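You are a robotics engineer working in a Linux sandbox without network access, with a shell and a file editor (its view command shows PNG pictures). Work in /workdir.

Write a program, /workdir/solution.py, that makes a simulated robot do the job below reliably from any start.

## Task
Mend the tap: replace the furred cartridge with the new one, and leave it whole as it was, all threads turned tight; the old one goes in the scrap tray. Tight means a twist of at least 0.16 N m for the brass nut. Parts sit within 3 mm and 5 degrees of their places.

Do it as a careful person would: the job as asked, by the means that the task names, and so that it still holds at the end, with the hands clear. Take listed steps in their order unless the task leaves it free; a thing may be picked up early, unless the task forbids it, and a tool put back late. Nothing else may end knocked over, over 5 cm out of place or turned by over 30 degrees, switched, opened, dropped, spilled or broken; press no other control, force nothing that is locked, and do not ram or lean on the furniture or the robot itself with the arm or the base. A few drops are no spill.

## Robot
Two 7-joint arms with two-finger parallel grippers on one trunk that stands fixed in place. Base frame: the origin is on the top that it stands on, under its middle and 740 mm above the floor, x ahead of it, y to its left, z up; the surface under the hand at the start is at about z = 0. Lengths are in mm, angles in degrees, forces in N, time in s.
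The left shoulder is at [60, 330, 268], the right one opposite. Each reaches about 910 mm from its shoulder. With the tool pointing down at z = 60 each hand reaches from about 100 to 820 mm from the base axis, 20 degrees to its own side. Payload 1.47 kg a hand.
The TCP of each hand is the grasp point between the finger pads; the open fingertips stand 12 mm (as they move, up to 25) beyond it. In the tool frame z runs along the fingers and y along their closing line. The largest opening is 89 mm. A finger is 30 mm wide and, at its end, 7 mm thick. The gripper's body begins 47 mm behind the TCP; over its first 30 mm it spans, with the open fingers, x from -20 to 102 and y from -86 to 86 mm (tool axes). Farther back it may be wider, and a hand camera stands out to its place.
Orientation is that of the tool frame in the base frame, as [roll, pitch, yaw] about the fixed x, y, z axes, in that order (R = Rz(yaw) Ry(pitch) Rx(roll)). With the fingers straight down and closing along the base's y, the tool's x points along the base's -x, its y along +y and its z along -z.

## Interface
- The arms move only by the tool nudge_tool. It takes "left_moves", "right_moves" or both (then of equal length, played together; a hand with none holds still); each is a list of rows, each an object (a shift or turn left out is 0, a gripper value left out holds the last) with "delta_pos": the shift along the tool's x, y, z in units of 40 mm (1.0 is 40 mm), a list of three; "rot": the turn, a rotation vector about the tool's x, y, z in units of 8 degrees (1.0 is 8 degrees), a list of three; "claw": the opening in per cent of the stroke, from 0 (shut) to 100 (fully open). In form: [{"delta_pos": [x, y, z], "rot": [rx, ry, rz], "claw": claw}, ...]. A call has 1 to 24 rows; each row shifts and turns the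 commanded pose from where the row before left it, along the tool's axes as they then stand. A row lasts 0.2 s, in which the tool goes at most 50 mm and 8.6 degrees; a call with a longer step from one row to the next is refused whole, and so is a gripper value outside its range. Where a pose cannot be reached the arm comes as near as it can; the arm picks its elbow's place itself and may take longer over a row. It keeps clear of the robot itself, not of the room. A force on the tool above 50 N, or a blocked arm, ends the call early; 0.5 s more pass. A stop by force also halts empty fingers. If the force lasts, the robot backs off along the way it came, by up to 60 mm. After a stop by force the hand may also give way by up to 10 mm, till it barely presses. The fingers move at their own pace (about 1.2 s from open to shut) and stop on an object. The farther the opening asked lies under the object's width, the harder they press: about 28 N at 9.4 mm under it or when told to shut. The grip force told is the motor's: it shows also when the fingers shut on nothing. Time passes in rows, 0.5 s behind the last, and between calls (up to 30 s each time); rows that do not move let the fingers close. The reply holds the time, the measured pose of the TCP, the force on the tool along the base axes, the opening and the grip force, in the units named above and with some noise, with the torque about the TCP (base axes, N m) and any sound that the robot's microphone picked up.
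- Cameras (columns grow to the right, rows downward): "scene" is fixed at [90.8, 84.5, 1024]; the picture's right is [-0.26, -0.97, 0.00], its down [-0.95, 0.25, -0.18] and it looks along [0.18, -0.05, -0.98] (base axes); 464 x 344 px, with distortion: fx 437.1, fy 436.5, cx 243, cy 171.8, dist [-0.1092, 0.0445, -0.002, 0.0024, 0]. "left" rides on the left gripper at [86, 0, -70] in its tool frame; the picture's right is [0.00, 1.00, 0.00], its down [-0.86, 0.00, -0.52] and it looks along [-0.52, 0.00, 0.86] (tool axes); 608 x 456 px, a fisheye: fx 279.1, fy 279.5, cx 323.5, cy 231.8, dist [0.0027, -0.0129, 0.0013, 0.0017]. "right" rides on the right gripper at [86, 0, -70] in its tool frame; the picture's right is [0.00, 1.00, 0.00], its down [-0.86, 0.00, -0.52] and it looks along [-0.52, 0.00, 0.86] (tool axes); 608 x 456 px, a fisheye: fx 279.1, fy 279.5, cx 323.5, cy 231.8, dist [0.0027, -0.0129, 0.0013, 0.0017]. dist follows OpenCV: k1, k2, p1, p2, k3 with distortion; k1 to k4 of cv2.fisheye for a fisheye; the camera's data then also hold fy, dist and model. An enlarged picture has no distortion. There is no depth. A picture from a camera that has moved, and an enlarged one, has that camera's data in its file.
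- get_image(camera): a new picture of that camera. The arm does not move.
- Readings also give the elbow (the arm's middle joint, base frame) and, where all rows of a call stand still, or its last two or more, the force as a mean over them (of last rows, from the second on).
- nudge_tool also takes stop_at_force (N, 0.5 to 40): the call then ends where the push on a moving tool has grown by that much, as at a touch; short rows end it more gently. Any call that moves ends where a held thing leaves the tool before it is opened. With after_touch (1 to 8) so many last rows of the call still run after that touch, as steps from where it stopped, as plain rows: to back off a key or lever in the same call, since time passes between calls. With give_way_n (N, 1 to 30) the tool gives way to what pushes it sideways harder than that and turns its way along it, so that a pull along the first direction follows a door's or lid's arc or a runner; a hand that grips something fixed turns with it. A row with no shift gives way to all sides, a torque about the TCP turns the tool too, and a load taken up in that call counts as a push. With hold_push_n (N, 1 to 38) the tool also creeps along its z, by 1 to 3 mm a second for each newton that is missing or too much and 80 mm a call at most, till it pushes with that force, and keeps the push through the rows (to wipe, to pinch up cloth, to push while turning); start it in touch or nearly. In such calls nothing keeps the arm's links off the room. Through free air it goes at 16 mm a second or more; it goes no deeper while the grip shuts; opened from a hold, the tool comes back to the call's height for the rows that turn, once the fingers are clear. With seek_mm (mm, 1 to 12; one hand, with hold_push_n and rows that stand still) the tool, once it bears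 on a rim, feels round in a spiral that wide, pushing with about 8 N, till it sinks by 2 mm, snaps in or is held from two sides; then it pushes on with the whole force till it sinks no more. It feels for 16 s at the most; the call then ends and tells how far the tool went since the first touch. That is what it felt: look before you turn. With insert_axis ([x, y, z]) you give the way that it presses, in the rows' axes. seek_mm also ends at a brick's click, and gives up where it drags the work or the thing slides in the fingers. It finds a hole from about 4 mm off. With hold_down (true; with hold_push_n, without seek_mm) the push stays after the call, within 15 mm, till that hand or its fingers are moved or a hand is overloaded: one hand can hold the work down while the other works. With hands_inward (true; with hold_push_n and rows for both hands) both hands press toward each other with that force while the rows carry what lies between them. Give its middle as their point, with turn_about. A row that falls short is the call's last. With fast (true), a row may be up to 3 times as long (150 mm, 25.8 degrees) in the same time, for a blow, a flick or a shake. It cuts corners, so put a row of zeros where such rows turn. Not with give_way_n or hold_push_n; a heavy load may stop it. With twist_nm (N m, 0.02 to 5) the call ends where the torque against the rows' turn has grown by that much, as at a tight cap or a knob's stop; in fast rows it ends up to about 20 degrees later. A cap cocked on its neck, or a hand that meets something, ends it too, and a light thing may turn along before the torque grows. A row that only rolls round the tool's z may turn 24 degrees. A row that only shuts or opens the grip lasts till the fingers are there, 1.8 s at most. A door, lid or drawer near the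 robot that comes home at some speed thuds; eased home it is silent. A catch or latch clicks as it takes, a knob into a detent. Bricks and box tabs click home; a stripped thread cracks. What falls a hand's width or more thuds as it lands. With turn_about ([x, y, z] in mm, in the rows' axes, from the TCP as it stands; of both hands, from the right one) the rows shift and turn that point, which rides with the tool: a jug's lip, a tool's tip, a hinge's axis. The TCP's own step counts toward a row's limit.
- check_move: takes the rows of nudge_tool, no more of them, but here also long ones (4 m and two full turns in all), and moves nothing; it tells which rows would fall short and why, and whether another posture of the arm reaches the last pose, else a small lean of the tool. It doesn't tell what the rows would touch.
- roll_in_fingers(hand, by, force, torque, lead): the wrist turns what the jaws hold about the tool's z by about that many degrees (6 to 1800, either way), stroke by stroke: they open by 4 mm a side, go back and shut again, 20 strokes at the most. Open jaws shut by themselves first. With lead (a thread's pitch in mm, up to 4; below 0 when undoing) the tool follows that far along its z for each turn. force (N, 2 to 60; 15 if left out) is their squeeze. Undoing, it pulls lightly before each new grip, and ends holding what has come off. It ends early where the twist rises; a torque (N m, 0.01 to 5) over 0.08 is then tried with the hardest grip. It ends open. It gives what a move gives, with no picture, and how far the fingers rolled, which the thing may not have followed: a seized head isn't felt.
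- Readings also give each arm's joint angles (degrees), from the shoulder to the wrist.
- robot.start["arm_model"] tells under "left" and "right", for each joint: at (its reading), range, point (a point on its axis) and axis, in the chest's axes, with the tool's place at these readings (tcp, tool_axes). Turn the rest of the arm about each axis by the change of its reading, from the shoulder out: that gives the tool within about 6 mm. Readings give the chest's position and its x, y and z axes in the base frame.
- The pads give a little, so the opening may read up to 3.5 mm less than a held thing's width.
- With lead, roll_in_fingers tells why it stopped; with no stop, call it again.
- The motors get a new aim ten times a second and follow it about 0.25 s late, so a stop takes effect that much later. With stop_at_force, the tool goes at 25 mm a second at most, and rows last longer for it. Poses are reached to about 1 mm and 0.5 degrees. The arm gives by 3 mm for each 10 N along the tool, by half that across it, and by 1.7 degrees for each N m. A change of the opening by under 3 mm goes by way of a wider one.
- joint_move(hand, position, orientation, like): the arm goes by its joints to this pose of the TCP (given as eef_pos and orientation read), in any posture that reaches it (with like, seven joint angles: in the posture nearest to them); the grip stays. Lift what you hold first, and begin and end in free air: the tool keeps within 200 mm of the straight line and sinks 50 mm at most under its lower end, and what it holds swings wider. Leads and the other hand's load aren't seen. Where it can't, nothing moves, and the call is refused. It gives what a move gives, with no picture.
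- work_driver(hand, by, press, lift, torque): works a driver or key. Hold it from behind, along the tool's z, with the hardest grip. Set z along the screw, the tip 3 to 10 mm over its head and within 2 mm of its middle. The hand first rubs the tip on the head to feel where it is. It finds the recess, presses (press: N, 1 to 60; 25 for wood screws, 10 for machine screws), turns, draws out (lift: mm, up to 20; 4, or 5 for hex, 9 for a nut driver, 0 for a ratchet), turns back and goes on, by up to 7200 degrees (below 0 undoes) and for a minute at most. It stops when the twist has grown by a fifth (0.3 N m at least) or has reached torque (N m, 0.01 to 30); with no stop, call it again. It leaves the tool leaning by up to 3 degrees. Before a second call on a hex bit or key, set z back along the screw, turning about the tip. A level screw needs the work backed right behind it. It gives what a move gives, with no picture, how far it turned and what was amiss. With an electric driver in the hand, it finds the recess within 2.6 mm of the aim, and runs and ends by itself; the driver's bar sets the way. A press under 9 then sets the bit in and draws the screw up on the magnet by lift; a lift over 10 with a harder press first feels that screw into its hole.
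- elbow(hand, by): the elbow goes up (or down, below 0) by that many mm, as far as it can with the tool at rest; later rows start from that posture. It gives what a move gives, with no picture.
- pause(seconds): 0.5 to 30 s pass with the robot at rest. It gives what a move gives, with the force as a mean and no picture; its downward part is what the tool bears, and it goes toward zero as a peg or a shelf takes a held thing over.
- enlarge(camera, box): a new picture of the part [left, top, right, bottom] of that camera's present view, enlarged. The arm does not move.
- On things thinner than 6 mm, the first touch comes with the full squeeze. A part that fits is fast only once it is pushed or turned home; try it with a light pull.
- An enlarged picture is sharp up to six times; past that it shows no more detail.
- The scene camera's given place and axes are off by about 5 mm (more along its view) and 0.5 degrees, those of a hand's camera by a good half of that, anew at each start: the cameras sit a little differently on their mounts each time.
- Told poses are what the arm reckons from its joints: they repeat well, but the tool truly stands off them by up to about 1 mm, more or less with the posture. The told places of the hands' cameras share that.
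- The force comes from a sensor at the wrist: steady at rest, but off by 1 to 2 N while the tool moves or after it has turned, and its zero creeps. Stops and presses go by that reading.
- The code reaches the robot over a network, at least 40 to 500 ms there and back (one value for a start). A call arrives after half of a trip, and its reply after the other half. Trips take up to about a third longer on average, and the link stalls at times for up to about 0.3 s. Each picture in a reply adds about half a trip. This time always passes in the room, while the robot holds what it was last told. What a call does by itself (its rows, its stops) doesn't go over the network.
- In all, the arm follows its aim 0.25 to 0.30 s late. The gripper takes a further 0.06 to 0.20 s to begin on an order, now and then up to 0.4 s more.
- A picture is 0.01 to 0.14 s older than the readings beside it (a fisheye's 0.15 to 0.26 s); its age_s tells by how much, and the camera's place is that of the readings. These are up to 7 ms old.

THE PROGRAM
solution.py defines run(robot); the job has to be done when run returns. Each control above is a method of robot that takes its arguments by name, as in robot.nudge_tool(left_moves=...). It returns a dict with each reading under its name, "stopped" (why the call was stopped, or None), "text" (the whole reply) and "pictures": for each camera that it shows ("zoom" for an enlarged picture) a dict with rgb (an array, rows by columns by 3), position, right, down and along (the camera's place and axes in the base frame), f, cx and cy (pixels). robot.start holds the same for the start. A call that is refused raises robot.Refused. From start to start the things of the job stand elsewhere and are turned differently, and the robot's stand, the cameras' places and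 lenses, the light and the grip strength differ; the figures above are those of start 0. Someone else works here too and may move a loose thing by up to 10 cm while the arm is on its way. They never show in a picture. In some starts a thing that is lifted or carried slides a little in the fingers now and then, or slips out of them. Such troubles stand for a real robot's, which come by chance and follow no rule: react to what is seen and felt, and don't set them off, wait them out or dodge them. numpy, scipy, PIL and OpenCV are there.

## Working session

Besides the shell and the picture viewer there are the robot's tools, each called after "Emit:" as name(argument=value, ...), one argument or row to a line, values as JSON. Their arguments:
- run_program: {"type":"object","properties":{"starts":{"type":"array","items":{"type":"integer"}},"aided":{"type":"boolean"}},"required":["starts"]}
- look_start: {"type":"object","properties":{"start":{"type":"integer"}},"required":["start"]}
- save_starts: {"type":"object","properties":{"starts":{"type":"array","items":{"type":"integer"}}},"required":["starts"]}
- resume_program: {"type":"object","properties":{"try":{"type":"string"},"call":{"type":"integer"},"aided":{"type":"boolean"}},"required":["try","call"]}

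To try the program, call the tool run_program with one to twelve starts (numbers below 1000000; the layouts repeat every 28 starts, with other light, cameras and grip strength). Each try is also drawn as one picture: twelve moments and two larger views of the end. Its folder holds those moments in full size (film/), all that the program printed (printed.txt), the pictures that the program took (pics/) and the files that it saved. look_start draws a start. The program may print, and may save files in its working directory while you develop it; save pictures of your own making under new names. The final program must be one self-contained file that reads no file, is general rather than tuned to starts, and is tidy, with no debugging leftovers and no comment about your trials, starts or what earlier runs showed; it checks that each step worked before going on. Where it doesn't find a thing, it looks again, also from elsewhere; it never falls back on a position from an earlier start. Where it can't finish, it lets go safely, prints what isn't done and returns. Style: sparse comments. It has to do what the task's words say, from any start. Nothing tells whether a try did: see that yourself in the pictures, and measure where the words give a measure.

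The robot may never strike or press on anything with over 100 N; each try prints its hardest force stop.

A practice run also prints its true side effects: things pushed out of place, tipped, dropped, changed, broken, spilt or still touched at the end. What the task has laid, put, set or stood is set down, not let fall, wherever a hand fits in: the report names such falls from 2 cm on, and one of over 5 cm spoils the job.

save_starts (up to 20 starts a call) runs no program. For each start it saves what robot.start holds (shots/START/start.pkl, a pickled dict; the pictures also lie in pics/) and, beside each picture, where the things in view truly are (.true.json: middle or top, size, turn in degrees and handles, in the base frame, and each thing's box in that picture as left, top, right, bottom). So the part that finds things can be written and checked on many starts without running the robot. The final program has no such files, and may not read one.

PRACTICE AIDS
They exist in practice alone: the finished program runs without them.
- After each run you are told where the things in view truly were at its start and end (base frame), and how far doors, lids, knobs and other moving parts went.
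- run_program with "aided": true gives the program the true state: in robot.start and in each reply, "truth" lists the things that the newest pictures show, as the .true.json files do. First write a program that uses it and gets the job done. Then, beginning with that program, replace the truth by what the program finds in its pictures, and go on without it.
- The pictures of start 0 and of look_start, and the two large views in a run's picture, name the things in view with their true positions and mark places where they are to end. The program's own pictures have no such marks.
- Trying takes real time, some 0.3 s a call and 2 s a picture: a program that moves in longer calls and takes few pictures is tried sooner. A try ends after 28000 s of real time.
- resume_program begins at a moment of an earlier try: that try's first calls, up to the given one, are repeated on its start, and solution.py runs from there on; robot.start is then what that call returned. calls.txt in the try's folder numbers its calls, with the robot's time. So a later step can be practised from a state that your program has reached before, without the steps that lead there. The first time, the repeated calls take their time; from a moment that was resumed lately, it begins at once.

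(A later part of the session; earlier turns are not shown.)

```bash
cd /workdir && ls && wc -l src/* && cat build.sh && cat src/a_geom.py
```

```text
__pycache__
build.sh
dev.py
exp.py
final.py
last.sh
lib.py
mont.py
pics
runs
shapes_tmp.py
shots
show.sh
solution.py
src
src_017
src_018
start0
stat1.py
t1.py
t2.py
t2b.py
t3.py
t4.py
t5.py
t6.py
t7.py
t8.py
t9.py
v
   87 src/a_geom.py
  208 src/aided.py
  317 src/b_vision.py
  107 src/c_hand.py
  108 src/d_bench.py
  581 src/e_job.py
   30 src/x_probe.py
   18 src/x_reach.py
   19 src/x_survey.py
   75 src/z_dev.py
 1550 total
cd /workdir; cat src/a_geom.py src/b_vision.py src/c_hand.py src/d_bench.py src/e_job.py > final.py
cp final.py solution.py
for f in "$@"; do cat src/$f >> solution.py; done
python3 -m pyflakes solution.py 2>/dev/null | head; python3 -c "import solution" && wc -l solution.py
"""Replace the cartridge of a mixer tap, with the right hand and its camera."""
from contextlib import suppress
from dataclasses import dataclass, replace
from functools import cached_property, partial

import cv2
import numpy as np
from scipy import ndimage
from scipy.optimize import least_squares
from scipy.spatial.transform import Rotation

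X, Y, UP = np.eye(3)
FLAT = X + Y


def turn(vector):
    return Rotation.from_rotvec(np.array(vector, float), degrees=True).as_matrix()


def turn_of(rot):
    return Rotation.from_matrix(rot).as_rotvec(degrees=True)


def unit(v):
    return v / (np.linalg.norm(v, axis=-1, keepdims=True) + 1e-12)


def wrap(angle):
    return (angle + 180) % 360 - 180


def heading(v):
    return float(np.degrees(np.arctan2(v[1], v[0])))


def toward(yaw):
    return np.array([np.cos(np.radians(yaw)), np.sin(np.radians(yaw)), 0])


def down(yaw):
    """Fingers straight down, with the hand camera on the side that yaw names."""
    return turn(UP * yaw) @ np.diag([1., -1, -1])


@dataclass(frozen=True, eq=False)
class Pose:
    pos: np.ndarray
    rot: np.ndarray

    def __call__(self, points):
        return np.asarray(points, float) @ self.rot.T + self.pos

    def __matmul__(self, other):
        return Pose(self(other.pos), self.rot @ other.rot)

    def inverse(self):
        return Pose(-self.pos @ self.rot, self.rot.T)

    def shifted(self, by):
        return Pose(self.pos + by, self.rot)

    def at(self, height):
        return Pose(self.pos * FLAT + UP * height, self.rot)

    @property
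    def yaw(self):
        return heading(self.rot[:, 0])

    @property
    def lean(self):
        return float(np.degrees(np.arccos(np.clip(self.rot[2, 2], -1, 1))))

    @property
    def quarters(self):
        """0 when upright, 1 on its side, 2 upside down."""
        return round(self.lean / 90)


def upright(pos, yaw=0.):
    return Pose(np.array(pos, float), turn(UP * yaw))


def pitched(angle):
    """A turn of the tool about the closing line of its pads."""
    return Pose(12 * UP, turn(angle * Y)) @ upright(-12 * UP)
```

```bash
cd /workdir && cat src/b_vision.py
```

```text
@dataclass(frozen=True, eq=False)
class Shape:
    """A turned body: its outer profile, sharp rims and bore as (radius, height), in mm."""
    profile: tuple
    rims: tuple
    bore: tuple = ((-1, 0),)
    lines: tuple = ()
    bar: tuple = ((0, 0, 0), (0, 0, 0))

    @property
    def radius(self):
        return max(r for r, _ in self.profile)

    @property
    def height(self):
        return self.profile[-1][1]

    def hides(self, points):
        r, z = np.hypot(points[..., 0], points[..., 1]), points[..., 2]
        inner, outer = (np.interp(z, *np.array(wall).T[::-1]) for wall in (self.bore, self.profile))
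        solid = (r > inner + .15) & (r < outer - .15) & (z > .1) & (z < self.height - .1)
        return solid | ((points > self.bar[0]) & (points < self.bar[1])).all(-1)

    def edges(self, eye):
        points, tangents = [], []
        for r, z in self.rims:
            a = np.linspace(0, 2 * np.pi, int(24 + 1.5 * r), endpoint=False)
            points.append(np.c_[r * np.cos(a), r * np.sin(a), np.full_like(a, z)])
            tangents.append(np.c_[-np.sin(a), np.cos(a), 0 * a])
        lines = list(self.lines)
        for (r, z0), (r1, z1) in zip(self.profile, self.profile[1:]):
            if r == r1 and z1 - z0 > 6 and np.hypot(*eye[:2]) > 1.2 * r:
                for sign in (-1, 1):
                    side = r * toward(heading(eye) + sign * np.degrees(np.arccos(r / np.hypot(*eye[:2]))))
                    lines.append((side + UP * (z0 + 1), side + UP * (z1 - 1)))
        for a, b in np.array(lines, float).reshape(-1, 2, 3):
            n = int(np.linalg.norm(b - a) / 3.5) + 2
            points.append(np.linspace(a, b, n))
            tangents.append(np.tile(unit(b - a), (n, 1)))
        return np.vstack(points), np.vstack(tangents)


def visible_edges(stack, eye):
    """Edge points and tangents of (shape, height) pairs on one axis, seen from eye."""
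    found = [(shape.edges(eye - UP * z), z) for shape, z in stack]
    points = np.vstack([p + UP * z for (p, _), z in found])
    tangents = np.vstack([t for (_, t), _ in found])
    rays = points[:, None] + unit(eye - points)[:, None] * np.geomspace(.6, 110, 28)[:, None]
    hidden = np.any([shape.hides(rays - UP * z).any(1) for shape, z in stack], 0)
    return points[~hidden], tangents[~hidden]


@dataclass(frozen=True, eq=False)
class Fit:
    pose: Pose
    match: float


def best(fits):
    return max(fits, key=lambda fit: fit.match)


class View:
    """One picture, its camera, and the fitting of shapes to its edges."""
    BINS = 12

    def __init__(self, picture, mount_error):
        self.data, self.rgb = picture, np.asarray(picture['rgb'])
        self.told = Pose(np.array(picture['position'], float),
                         np.array([picture['right'], picture['down'], picture['along']], float).T)
        self.remount(mount_error)
        self.focal = np.array([picture['f'], picture.get('fy') or picture['f']])
        self.centre = np.array([picture['cx'], picture['cy']])
        self.fisheye = picture.get('model') == 'fisheye'
        self.spread_maps = {}

    def remount(self, error):
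        self.camera = self.told @ Pose(np.array(error[:3]), turn(error[3:]))

    def lens_angle(self, t):
        k = self.data['dist']
        return t * (1 + t ** 2 * (k[0] + t ** 2 * (k[1] + t ** 2 * (k[2] + t ** 2 * k[3]))))

    def project(self, points):
        p = (points - self.camera.pos) @ self.camera.rot
        if self.fisheye:
            r = np.hypot(p[..., 0], p[..., 1]) + 1e-9
            scale = self.lens_angle(np.arctan2(r, p[..., 2])) / r
        else:
            scale = 1 / np.maximum(p[..., 2], 1)
        return p[..., :2] * scale[..., None] * self.focal + self.centre

    @staticmethod
    def sample(image, pixels):
        return ndimage.map_coordinates(image, [pixels[..., 1], pixels[..., 0]], order=1)

    def inside(self, pixels, margin=3):
        return ((pixels > margin) & (pixels < np.array(self.rgb.shape[1::-1]) - margin - 1)).all(-1)

    def colours(self, points):
        """Log red/green, log blue/green and log green at points; NaN outside the picture."""
        logs = np.log(cv2.GaussianBlur(self.rgb.astype(np.float32), (0, 0), .8) + 8)
        pixels = self.project(points)
        red, green, blue = (self.sample(logs[..., k], pixels) for k in range(3))
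        return np.where(self.inside(pixels)[..., None], np.stack([red - green, blue - green, green], -1), np.nan)

    @cached_property
    def tensor(self):
        image = np.sqrt(self.rgb.astype(np.float32) / 255)
        grey = image.mean(2, keepdims=True)
        image = cv2.GaussianBlur(grey + 1.7 * (image - grey), (0, 0), .7 if self.fisheye else 1.2)
        gx, gy = (cv2.Sobel(image, cv2.CV_32F, dx, 1 - dx, scale=1 / 8) for dx in (1, 0))
        return [(a * b).mean(2) for a, b in ((gx, gx), (gx, gy), (gy, gy))]

    @staticmethod
    def strength(xx, xy, yy, nx, ny):
        across = xx * nx * nx + 2 * xy * nx * ny + yy * ny * ny
        return np.sqrt(np.maximum(across - 5 * (xx + yy - across), 0))

    @cached_property
    def direction_maps(self):
        maps = []
        for a in np.arange(self.BINS) * np.pi / self.BINS:
            s = self.strength(*self.tensor, float(np.cos(a)), float(np.sin(a)))
            maps.append(s * s / (s * s + .012 ** 2))
        return maps

    def spread(self, reach):
        if reach not in self.spread_maps:
            kernel = cv2.getStructuringElement(cv2.MORPH_ELLIPSE, (2 * reach + 1,) * 2)
            self.spread_maps[reach] = np.pad([cv2.dilate(m, kernel) for m in self.direction_maps], ((0, 0), (1, 1), (1, 1)))
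        return self.spread_maps[reach]

    def outline(self, stack, pose):
        points, tangents = visible_edges(stack, pose.inverse()(self.camera.pos))
        pixels = self.project(pose(points))
        along = unit(self.project(pose(points + .1 * tangents)) - pixels)
        return points, pixels, np.c_[-along[:, 1], along[:, 0]]

    def pixels_per_mm(self, point):
        return np.linalg.norm(self.project(point + self.camera.rot[:, 0]) - self.project(point))

    def scan(self, stack, pose, reach, step):
        """Best of the shifts on a grid; reach gives three half-widths as vectors."""
        steps = [np.linspace(-1, 1, 2 * int(np.ceil(np.linalg.norm(r) / step)) + 1) for r in reach]
        shifts = np.stack(np.meshgrid(*steps), -1).reshape(-1, 3) @ np.array(reach)
        points, _, normals = self.outline(stack, pose)
        keep = slice(None, None, len(points) // 130 + 1)
        bins = np.rint(np.arctan2(normals[keep, 1], normals[keep, 0]) * self.BINS / np.pi).astype(int) % self.BINS
        points = pose(points[keep])
        maps = self.spread(int(np.clip(round(.45 * step * self.pixels_per_mm(points.mean(0))), 0, 10)))
        scores = []
        for chunk in np.array_split(shifts, len(shifts) // 4000 + 1):
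            pixels = np.rint(self.project(points + chunk[:, None])).astype(int) + 1
            u, v = np.clip(pixels[..., 0], 0, maps.shape[2] - 1), np.clip(pixels[..., 1], 0, maps.shape[1] - 1)
            scores.append(maps[bins, v, u].mean(1))
        scores = np.concatenate(scores)
        return Fit(pose.shifted(shifts[scores.argmax()]), float(scores.max()))

    def nearest_edges(self, pixels, normals, reach):
        offsets = np.arange(-reach - 1, reach + 1.1, .5)
        probes = pixels[:, None] + normals[:, None] * offsets[:, None]
        s = self.strength(*(self.sample(t, probes) for t in self.tensor), normals[:, :1], normals[:, 1:])
        a, b, c = s[:, :-2], s[:, 1:-1], s[:, 2:]
        worth = (b >= a) * (b > c) * b * b / (b * b + .008 ** 2) * self.inside(pixels)[:, None]
        rows, best = np.arange(len(s)), (worth * np.exp(-(offsets[1:-1] / reach) ** 2)).argmax(1)
        a, b, c = a[rows, best], b[rows, best], c[rows, best]
        return offsets[best + 1] + .25 * (a - c) / np.minimum(a - 2 * b + c, -1e-9), worth[rows, best]

    def refine(self, stack, pose, play, frame=np.eye(3), reach=1.5):
        """Least-squares fit; play gives the likely shifts (mm) and turns (degrees) in frame."""
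        play, total = np.array(play, float), np.zeros(6)
        pivot = UP * (stack[-1][1] + stack[-1][0].height / 2)
        scale = self.pixels_per_mm(pose(pivot))

        def moved(pose, by):
            rot = turn(frame @ by[3:]) @ pose.rot
            return Pose(pose(pivot) + frame @ by[:3] - rot @ pivot, rot)

        for window in np.geomspace(max(reach * scale, 2.5), 2, 6):
            points, pixels, normals = self.outline(stack, pose)
            gaps, worth = self.nearest_edges(pixels, normals, window)
            slopes = np.array([((self.project(moved(pose, .01 * e)(points)) - pixels) * normals).sum(1) * 100
                               for e in np.eye(6)]).T * play
            step = np.zeros(6)
            for _ in range(5):
                weights = worth / (1 + ((gaps - slopes @ step) / (.3 * window)) ** 2) ** 2 / (.5 * window) ** 2
                step = np.linalg.solve(slopes.T @ (slopes * weights[:, None]) + np.eye(6), slopes.T @ (gaps * weights) - total)
            total += step
            pose = moved(pose, step * play)
        return self.score(stack, pose)

    def score(self, stack, pose):
        points, pixels, normals = self.outline(stack, pose)
        gaps, worth = self.nearest_edges(pixels, normals, 2)
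        sharpness = max(1., .2 * self.pixels_per_mm(pose(points.mean(0))))
        return Fit(pose, float(np.mean(worth * np.exp(-(gaps / sharpness) ** 2))))

    def best_fit(self, stack, guesses, play):
        """Scan round every guess, and fit from the three most promising."""
        reach = np.diag([2 * play[0], 2 * play[1], 0.])
        scans = sorted((self.scan(stack, pose, reach, max(play[0] / 4, 1.5)) for pose in guesses), key=lambda f: -f.match)
        close = np.minimum(play, [3, 3, 4, 5, 5, 5])
        return best(self.fit(stack, scan.pose, close) for scan in scans[:3])

    def fit(self, stack, pose, play, frame=np.eye(3)):
        """Scan twice the play round pose, then refine."""
        reach = 2 * np.array(play[:3], float)
        step = max(reach.max() / 10, .7)
        while True:
            pose = self.scan(stack, pose, (frame * reach).T, step).pose
            if step < 1:
                return self.refine(stack, pose, play, frame)
            reach, step = np.minimum(reach, 2.5 * step), max(step / 2, .7)

    def measure(self, part, pose, play, frame=np.eye(3)):
        """Fit a part; one with a handle is also swung about its axis."""
        fit = self.fit(part.stack, pose, play, frame)
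        if part.shape.lines:
            yaws = np.r_[-12:12:.5, 12:348:3] if fit.match < .45 else np.r_[-6:6:.4]
            fit = best(self.score(part.stack, fit.pose @ upright(0 * X, yaw)) for yaw in yaws)
            fit = self.refine(part.stack, fit.pose, np.minimum(play, 2), frame, reach=1)
        return fit


def overhang(opening):
    """How far the fingertips stand beyond the TCP."""
    return float(np.interp(opening, [0, 10, 24, 35, 44, 54, 70, 89], [24.6, 25.3, 25.3, 24.9, 23.8, 22.4, 18.8, 12.2]))


@dataclass(frozen=True, eq=False)
class Part:
    name: str
    shape: Shape
    seat: float  # height of its foot on the tap
    entry: float  # height of its foot where the fit becomes close
    hold: float  # fingertips above its foot
    tint: str

    @property
    def stack(self):
        return [(self.shape, 0)]

    @property
    def width(self):
        return 2 * self.shape.radius

    @property
    def middle(self):
        return np.array([max(self.shape.bar[1][0] - self.shape.radius, 0), 0, self.shape.height]) / 2

    @property
    def core(self):
        """The middle of its thick body."""
        return UP * min(self.middle[2], 22)

    @property
    def extent(self):
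        return float(np.hypot(self.shape.radius + self.middle[0], self.middle[2]))

    @property
    def grip(self):
        """The tool's pose in the part's frame, when it is held from above."""
        return Pose(UP * (self.hold + overhang(self.width)), down(0))

    def half_height(self, quarters):
        return self.shape.radius if quarters == 1 else self.middle[2]

    def top(self, pose):
        return pose(self.middle)[2] + self.half_height(pose.quarters)

    def rest(self, quarters):
        """Its pose on a level surface, tipped toward x, with its middle over the origin."""
        rot = turn(90 * quarters * Y)
        return Pose(UP * self.half_height(quarters) - rot @ self.middle, rot)

    def levelled(self, pose, yaw):
        """The resting pose nearest to pose; yaw serves where the part shows no direction."""
        if pose.quarters == 1:
            yaw = heading(pose.rot[:, 2])
        elif self.shape.lines:
            yaw = pose.yaw + 90 * pose.quarters
        return upright(pose(self.middle) - UP * self.half_height(pose.quarters), yaw) @ self.rest(pose.quarters)

    def flipped(self, pose):
        return pose @ Pose(UP * self.shape.height, turn(180 * X))


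CARTRIDGE = Shape(((16.3, 0), (17.5, 1.2), (17.5, 38.7), (16.4, 40), (12, 40.01), (12, 52.4), (10.5, 54), (5, 54.01),
                   (5, 82.8), (3.8, 84)),
                  ((17.5, 1.2), (17.5, 9.8), (17.5, 38.7), (12, 40), (12, 52.4), (5, 54), (5, 82.8), (3.8, 84)))
HANDLE = tuple(((24, side * y, z), (86, side * y, z)) for y, z in ((7.3, 15), (8, 15), (9, 14), (8, 1.9)) for side in (-1, 1))
OLD = Part('furred cartridge', CARTRIDGE, 117, 135, 23, 'brown')
NEW = replace(OLD, name='new cartridge', tint='blue')
NUT = Part('nut', Shape(((23.75, 0), (23.75, 32), (22.75, 33)),
                        ((22, 0), (23.75, 0), (23.75, 32), (22.75, 33), (12.6, 33)),
                        ((22, 0), (20.6, 2), (20.6, 29.5), (12.6, 29.6))), 127.4, 141, 13, 'yellow')
SHROUD = Part('shroud', Shape(((27, 0), (27, 39), (25, 43), (20, 46)),
                              ((25.5, 0), (27, 0), (27, 39), (25, 43), (20, 46), (12.8, 46)),
                              ((25.5, 0), (24.3, 2), (24.3, 40), (12.8, 43))), 123, 160, 20, 'chrome')
LEVER = Part('lever', Shape(((22, 0), (22, 17), (19, 20)), ((7, 0), (22, 0), (22, 17), (19, 20), (5.4, 20)),
                            ((7, 0), (5.4, 2)), HANDLE, ((22, -8.8, 2.1), (88, 8.8, 14.8))), 170.8, 201, 2, 'chrome')
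CAP = Part('cap', Shape(((12, 0), (12, 12), (10, 14)), ((5.2, 1.4), (6.6, 0), (12, 0), (12, 12), (10, 14)),
                        ((6.6, 0), (5.2, 1.4), (5.2, 11), (-1, 11.1))), 191, 201, 2.5, 'red')
NECK = (Shape(((27, 0), (27, 63), (20.2, 63.01), (20.2, 75)), ((27, 63), (17.9, 73.8), (19.1, 75), (20.2, 75)),
              ((17.9, 0),)), 60)
STEM = (Shape(((5, 0), (5, 8.8), (3.8, 10)), ((5, 8.8), (3.8, 10))), 191)
HEAD = [(replace(part.shape, lines=()), part.seat) for part in (SHROUD, LEVER, CAP)]
PLATE_TOP, BOARD_TOP, TRAY_FLOOR = 45.5, 8., 4.
PLATE = (Shape(((27, 0), (27.1, 120)), (), lines=tuple(
    line for s in (-1, 1) for line in (((-67, 70 * s, 0), (67, 70 * s, 0)), ((75 * s, -62, 0), (75 * s, 62, 0))))), PLATE_TOP)


def stack_of(parts):
    return [(part.shape, part.seat) for part in parts]
```

```bash
cd /workdir && cat src/c_hand.py src/d_bench.py
```

```text
class Failed(Exception):
    """A step cannot be finished."""


class Retry(Exception):
    """The part is not where it should be; it has to be found and taken again."""


class Hand:
    """Moves in base coordinates, tracking the commanded pose to which the rows are relative."""

    def __init__(self, robot, side):
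        self.robot, self.side = robot, side
        self.loaded = self.snapped = False
        self.mount_error = np.zeros(6)
        self.read(robot.start)
        self.aim, self.trust = self.pose, 1
        self.lens = View(robot.start['pictures'][side], self.mount_error)
        self.mount = self.pose.inverse() @ self.lens.told

    def read(self, reply):
        def value(key):
            return np.array(reply[f'{self.side}_{key}'], float)

        self.pose = Pose(value('eef_pos'), Rotation.from_euler('xyz', value('orientation'), degrees=True).as_matrix())
        self.force, self.moment = value('contact_force'), value('moment')
        self.width, self.wrist = float(value('width')), value('joint angles')[6]
        self.snapped |= 'snap' in reply['text']

    def play(self, rows, **options):
        """Returns whether the rows were stopped early."""
        for i in range(0, len(rows), 24):
            reply = self.robot.nudge_tool(**{f'{self.side}_moves': rows[i:i + 24]}, **options)
            self.read(reply)
            if reply['stopped']:
                self.aim, self.trust = self.pose, 0
                break
        if self.loaded and (self.width < 4 or 'left the' in str(reply['stopped'])):
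            self.loaded = False
            raise Retry('it slipped out of the fingers')
        return bool(reply['stopped'])

    def spin(self, start, goal):
        """The turn from start to goal, the way round that suits the wrist's range."""
        spin = turn_of(start.rot.T @ goal.rot)
        if abs(spin[2]) > 60 and abs(self.wrist + spin[2]) > 180:
            spin *= 1 - 360 / np.linalg.norm(spin)
        return spin

    def move(self, goal, step=40, opening=None, settle=0, free=True, **options):
        """A straight, eased move; free says that it ends touching nothing."""
        shift, spin = goal.pos - self.aim.pos, self.spin(self.aim, goal)
        count = max(np.linalg.norm(shift) / step, np.linalg.norm(spin) / 8, 1e-6)
        tail = [.4, .15, .04] if step > 6 and count > .3 else []
        body = max(count - sum(tail), 0)
        parts = np.array([body / np.ceil(body) for _ in range(int(np.ceil(body)))] + tail)
        rows, rot = [], self.aim.rot
        for part in parts / parts.sum():
            rows.append({'delta_pos': (rot.T @ shift * part / 40).tolist(), 'rot': (spin * part / 8).tolist()})
            rot = rot @ turn(spin * part)
        if opening is not None:
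            rows[0]['claw'] = min(100, opening / .89)
        self.aim = goal
        stopped = self.play(rows + [{'delta_pos': [0, 0, 0]}] * settle, **options)
        if free and not stopped:
            self.trust = min(self.trust + 1, 4)
            self.aim = Pose(goal.pos + (self.pose.pos - goal.pos) / self.trust,
                            goal.rot @ turn(turn_of(goal.rot.T @ self.pose.rot) / self.trust))
        return stopped

    def rise(self, height, **options):
        return self.move(self.aim.shifted(UP * height), **options)

    def roll(self, angle, rise=0., step=22, **options):
        """Turn about the tool's axis; above 0 is clockwise from above."""
        count = max(1, int(np.ceil(abs(angle) / step)))
        self.aim = self.aim @ Pose(-UP * rise, turn(UP * angle))
        return self.play([{'rot': [0, 0, angle / count / 8], 'delta_pos': [0, 0, -rise / count / 40]}] * count, **options)

    def reaches(self, poses):
        rows = [{'delta_pos': (a.rot.T @ (b.pos - a.pos) / 40).tolist(), 'rot': (turn_of(a.rot.T @ b.rot) / 8).tolist()}
                for a, b in zip([self.aim, *poses], poses)]
        rows[0]['rot'] = (self.spin(self.aim, poses[0]) / 8).tolist()
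        return 'fall short' not in self.robot.check_move(**{f'{self.side}_moves': rows})['text']

    def open(self, opening):
        self.loaded = False
        self.play([{'claw': min(100, opening / .89)}])

    def shut(self, width):
        self.play([{'claw': 0}])
        if not width - 4 < self.width < width + 2.5:
            raise Retry('the fingers did not close on it')
        self.loaded = True

    def picture(self):
        return View(self.robot.get_image(camera=self.side)['pictures'][self.side], self.mount_error)

    def zoom(self, point, radius):
        local = (self.pose @ self.mount).inverse()(point)
        size = np.array(self.lens.rgb.shape[1::-1])
        half = np.clip(self.lens.focal[0] * np.arctan(radius / np.linalg.norm(local)), 40, 190)
        middle = np.clip(self.lens.project(self.lens.told(local)), half, size - half)
        box = [int(v) for v in (*(middle - half), *(middle + half))]
        return View(self.robot.enlarge(camera=self.side, box=box)['pictures']['zoom'], self.mount_error)


@dataclass(frozen=True, eq=False)
class Block:
    """An obstacle: a rounded rectangle that reaches up to top."""
    pose: Pose
    half: tuple
    radius: float
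    top: float

    def distance(self, points):
        local = np.abs(self.pose.inverse()(points)[..., :2]) - self.half
        return np.linalg.norm(np.maximum(local, 0), axis=-1) - self.radius


def hull(opening):
    """Points on the outside of the hand and wrist, in the tool frame."""
    half = opening / 2
    points = [(x, s * y, overhang(opening)) for x in (-15, 15) for y in (half, half + 12) for s in (-1, 1)]
    points += [(x, s * y, z) for x in (-20, 20) for y, z in ((half + 40, -15), (86, -47)) for s in (-1, 1)]
    points += [(x, y, -47) for x in (-25, 20, 65, 105) for y in (-45, 0, 45)]
    points += [55 * toward(a) - UP * z for z in (120, 190, 260) for a in range(0, 360, 60)]
    return np.array(points, float)


class Bench:
    """A map of the table, seen from above: its colours and where it is bare."""
    CELL = 4.
    CORNER = np.array([0., -600, 0])
    SIZE = (170, 280)

    def __init__(self, views):
        i, j = np.indices(self.SIZE)
        self.cells = self.CORNER + self.CELL * np.stack([i, j, 0 * i], -1)
        colours = np.array([view.colours(self.cells) for view in views])[..., :2]
        warmth = colours[..., 0] - colours[..., 1]
        self.board, self.wood = (np.median(colours[np.abs(warmth - np.nanpercentile(warmth, share)) < .15], 0)
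                                 for share in (4, 70))
        self.level = np.full(self.SIZE, np.nan)
        for view in views:
            level = self.bare(view)
            self.level = np.where(np.isfinite(level), level, self.level)

    def index(self, points):
        cell = np.rint((points - self.CORNER) / self.CELL).astype(int)
        return tuple(np.clip(cell[..., k], 0, self.SIZE[k] - 1) for k in range(2))

    def tones(self, view, points):
        """Warmth (board 0, wood 1), yellowness (red below 0) and log brightness against the bench."""
        colours = view.colours(points)
        span, chroma = self.wood - self.board, colours[..., :2] - self.board
        warmth = chroma @ span / (span @ span)
        plain = colours[..., 2][(np.abs(warmth - 1) < .25) | (np.abs(warmth) < .15)]
        return warmth, chroma @ unit(span[::-1] * [1, -1]), colours[..., 2] - (np.median(plain) if plain.size else 0)

    def bare(self, view):
        """Height of the bare table or board in each cell, NaN where the view shows something else."""
        warmth, yellow, _ = self.tones(view, self.cells + UP * BOARD_TOP / 2)
        plain = np.abs(yellow) < .13
        return np.select([plain & (np.abs(warmth - 1.02) < .34), plain & (np.abs(warmth) < .16)], [0, BOARD_TOP], np.nan)

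    def tinted(self, view, tint, height):
        warmth, yellow, light = self.tones(view, self.cells + UP * height)
        return {'red': yellow < -.25,
                'yellow': (yellow > .14) & (warmth > .8),
                'blue': np.clip(-5 * np.nan_to_num(warmth) - .4, 0, 1),
                'chrome': (np.abs(warmth - .42) < .2) & (light > -.5),
                'brown': (warmth > .65) & (light < -.4)}[tint]

    def distance(self, point):
        return np.linalg.norm((self.cells - point) * FLAT, axis=-1)

    def spots(self, view, tint, height, allowed=True, odds=1.):
        """Places where the tint is densest, the likeliest first."""
        density = ndimage.gaussian_filter(1. * self.tinted(view, tint, height) * allowed, 12 / self.CELL)
        peaks = (density == ndimage.maximum_filter(density, 11)) & (density > .02)
        return self.cells[peaks][np.argsort(-(density * odds)[peaks])]

    def tray(self, view):
        """Pose of the yellow patch that has the tray's size, long side along x."""
        patches = ndimage.binary_fill_holes(ndimage.binary_closing(self.tinted(view, 'yellow', 30), iterations=2))
        labels, count = ndimage.label(ndimage.binary_opening(patches, iterations=2))
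        for label in range(1, count + 1):
            (x, y), sides, angle = cv2.minAreaRect(self.cells[labels == label][:, :2].astype(np.float32))
            if np.abs(np.sort(sides) - [84, 128]).max() < 18:
                return upright([x, y, self.support([x, y, 0], 50)], angle if sides[0] > sides[1] else angle + 90)
        return None

    def support(self, point, radius):
        """Height of what a thing of that radius would stand on at point."""
        near = self.level[self.distance(point) < radius + 30]
        return BOARD_TOP if (near == BOARD_TOP).sum() > (near == 0).sum() else 0.

    def flat_room(self):
        """Distance from each cell to the edge of the table, the board or a thing."""
        return self.CELL * sum(ndimage.distance_transform_edt(ndimage.median_filter(self.level == z, 3)) for z in (0, BOARD_TOP))

    def mark_unknown(self, blocks):
        """Whatever is neither bare nor one of the known blocks counts as tall."""
        known = np.isfinite(self.level) | np.any([block.distance(self.cells) < 30 for block in blocks], 0)
        self.unknown_room = self.CELL * ndimage.distance_transform_edt(~ndimage.binary_opening(~known, iterations=2))

    def room(self, points, blocks):
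        """Least sideways gap between each set of points and anything that stands as high."""
        gaps = np.where(points[..., 2] < 280, self.unknown_room[self.index(points)] + .15 * points[..., 2] - 15, 99)
        for block in blocks:
            gaps = np.minimum(gaps, np.where(points[..., 2] < block.top + 8, block.distance(points), 99))
        return gaps.min(-1)
```

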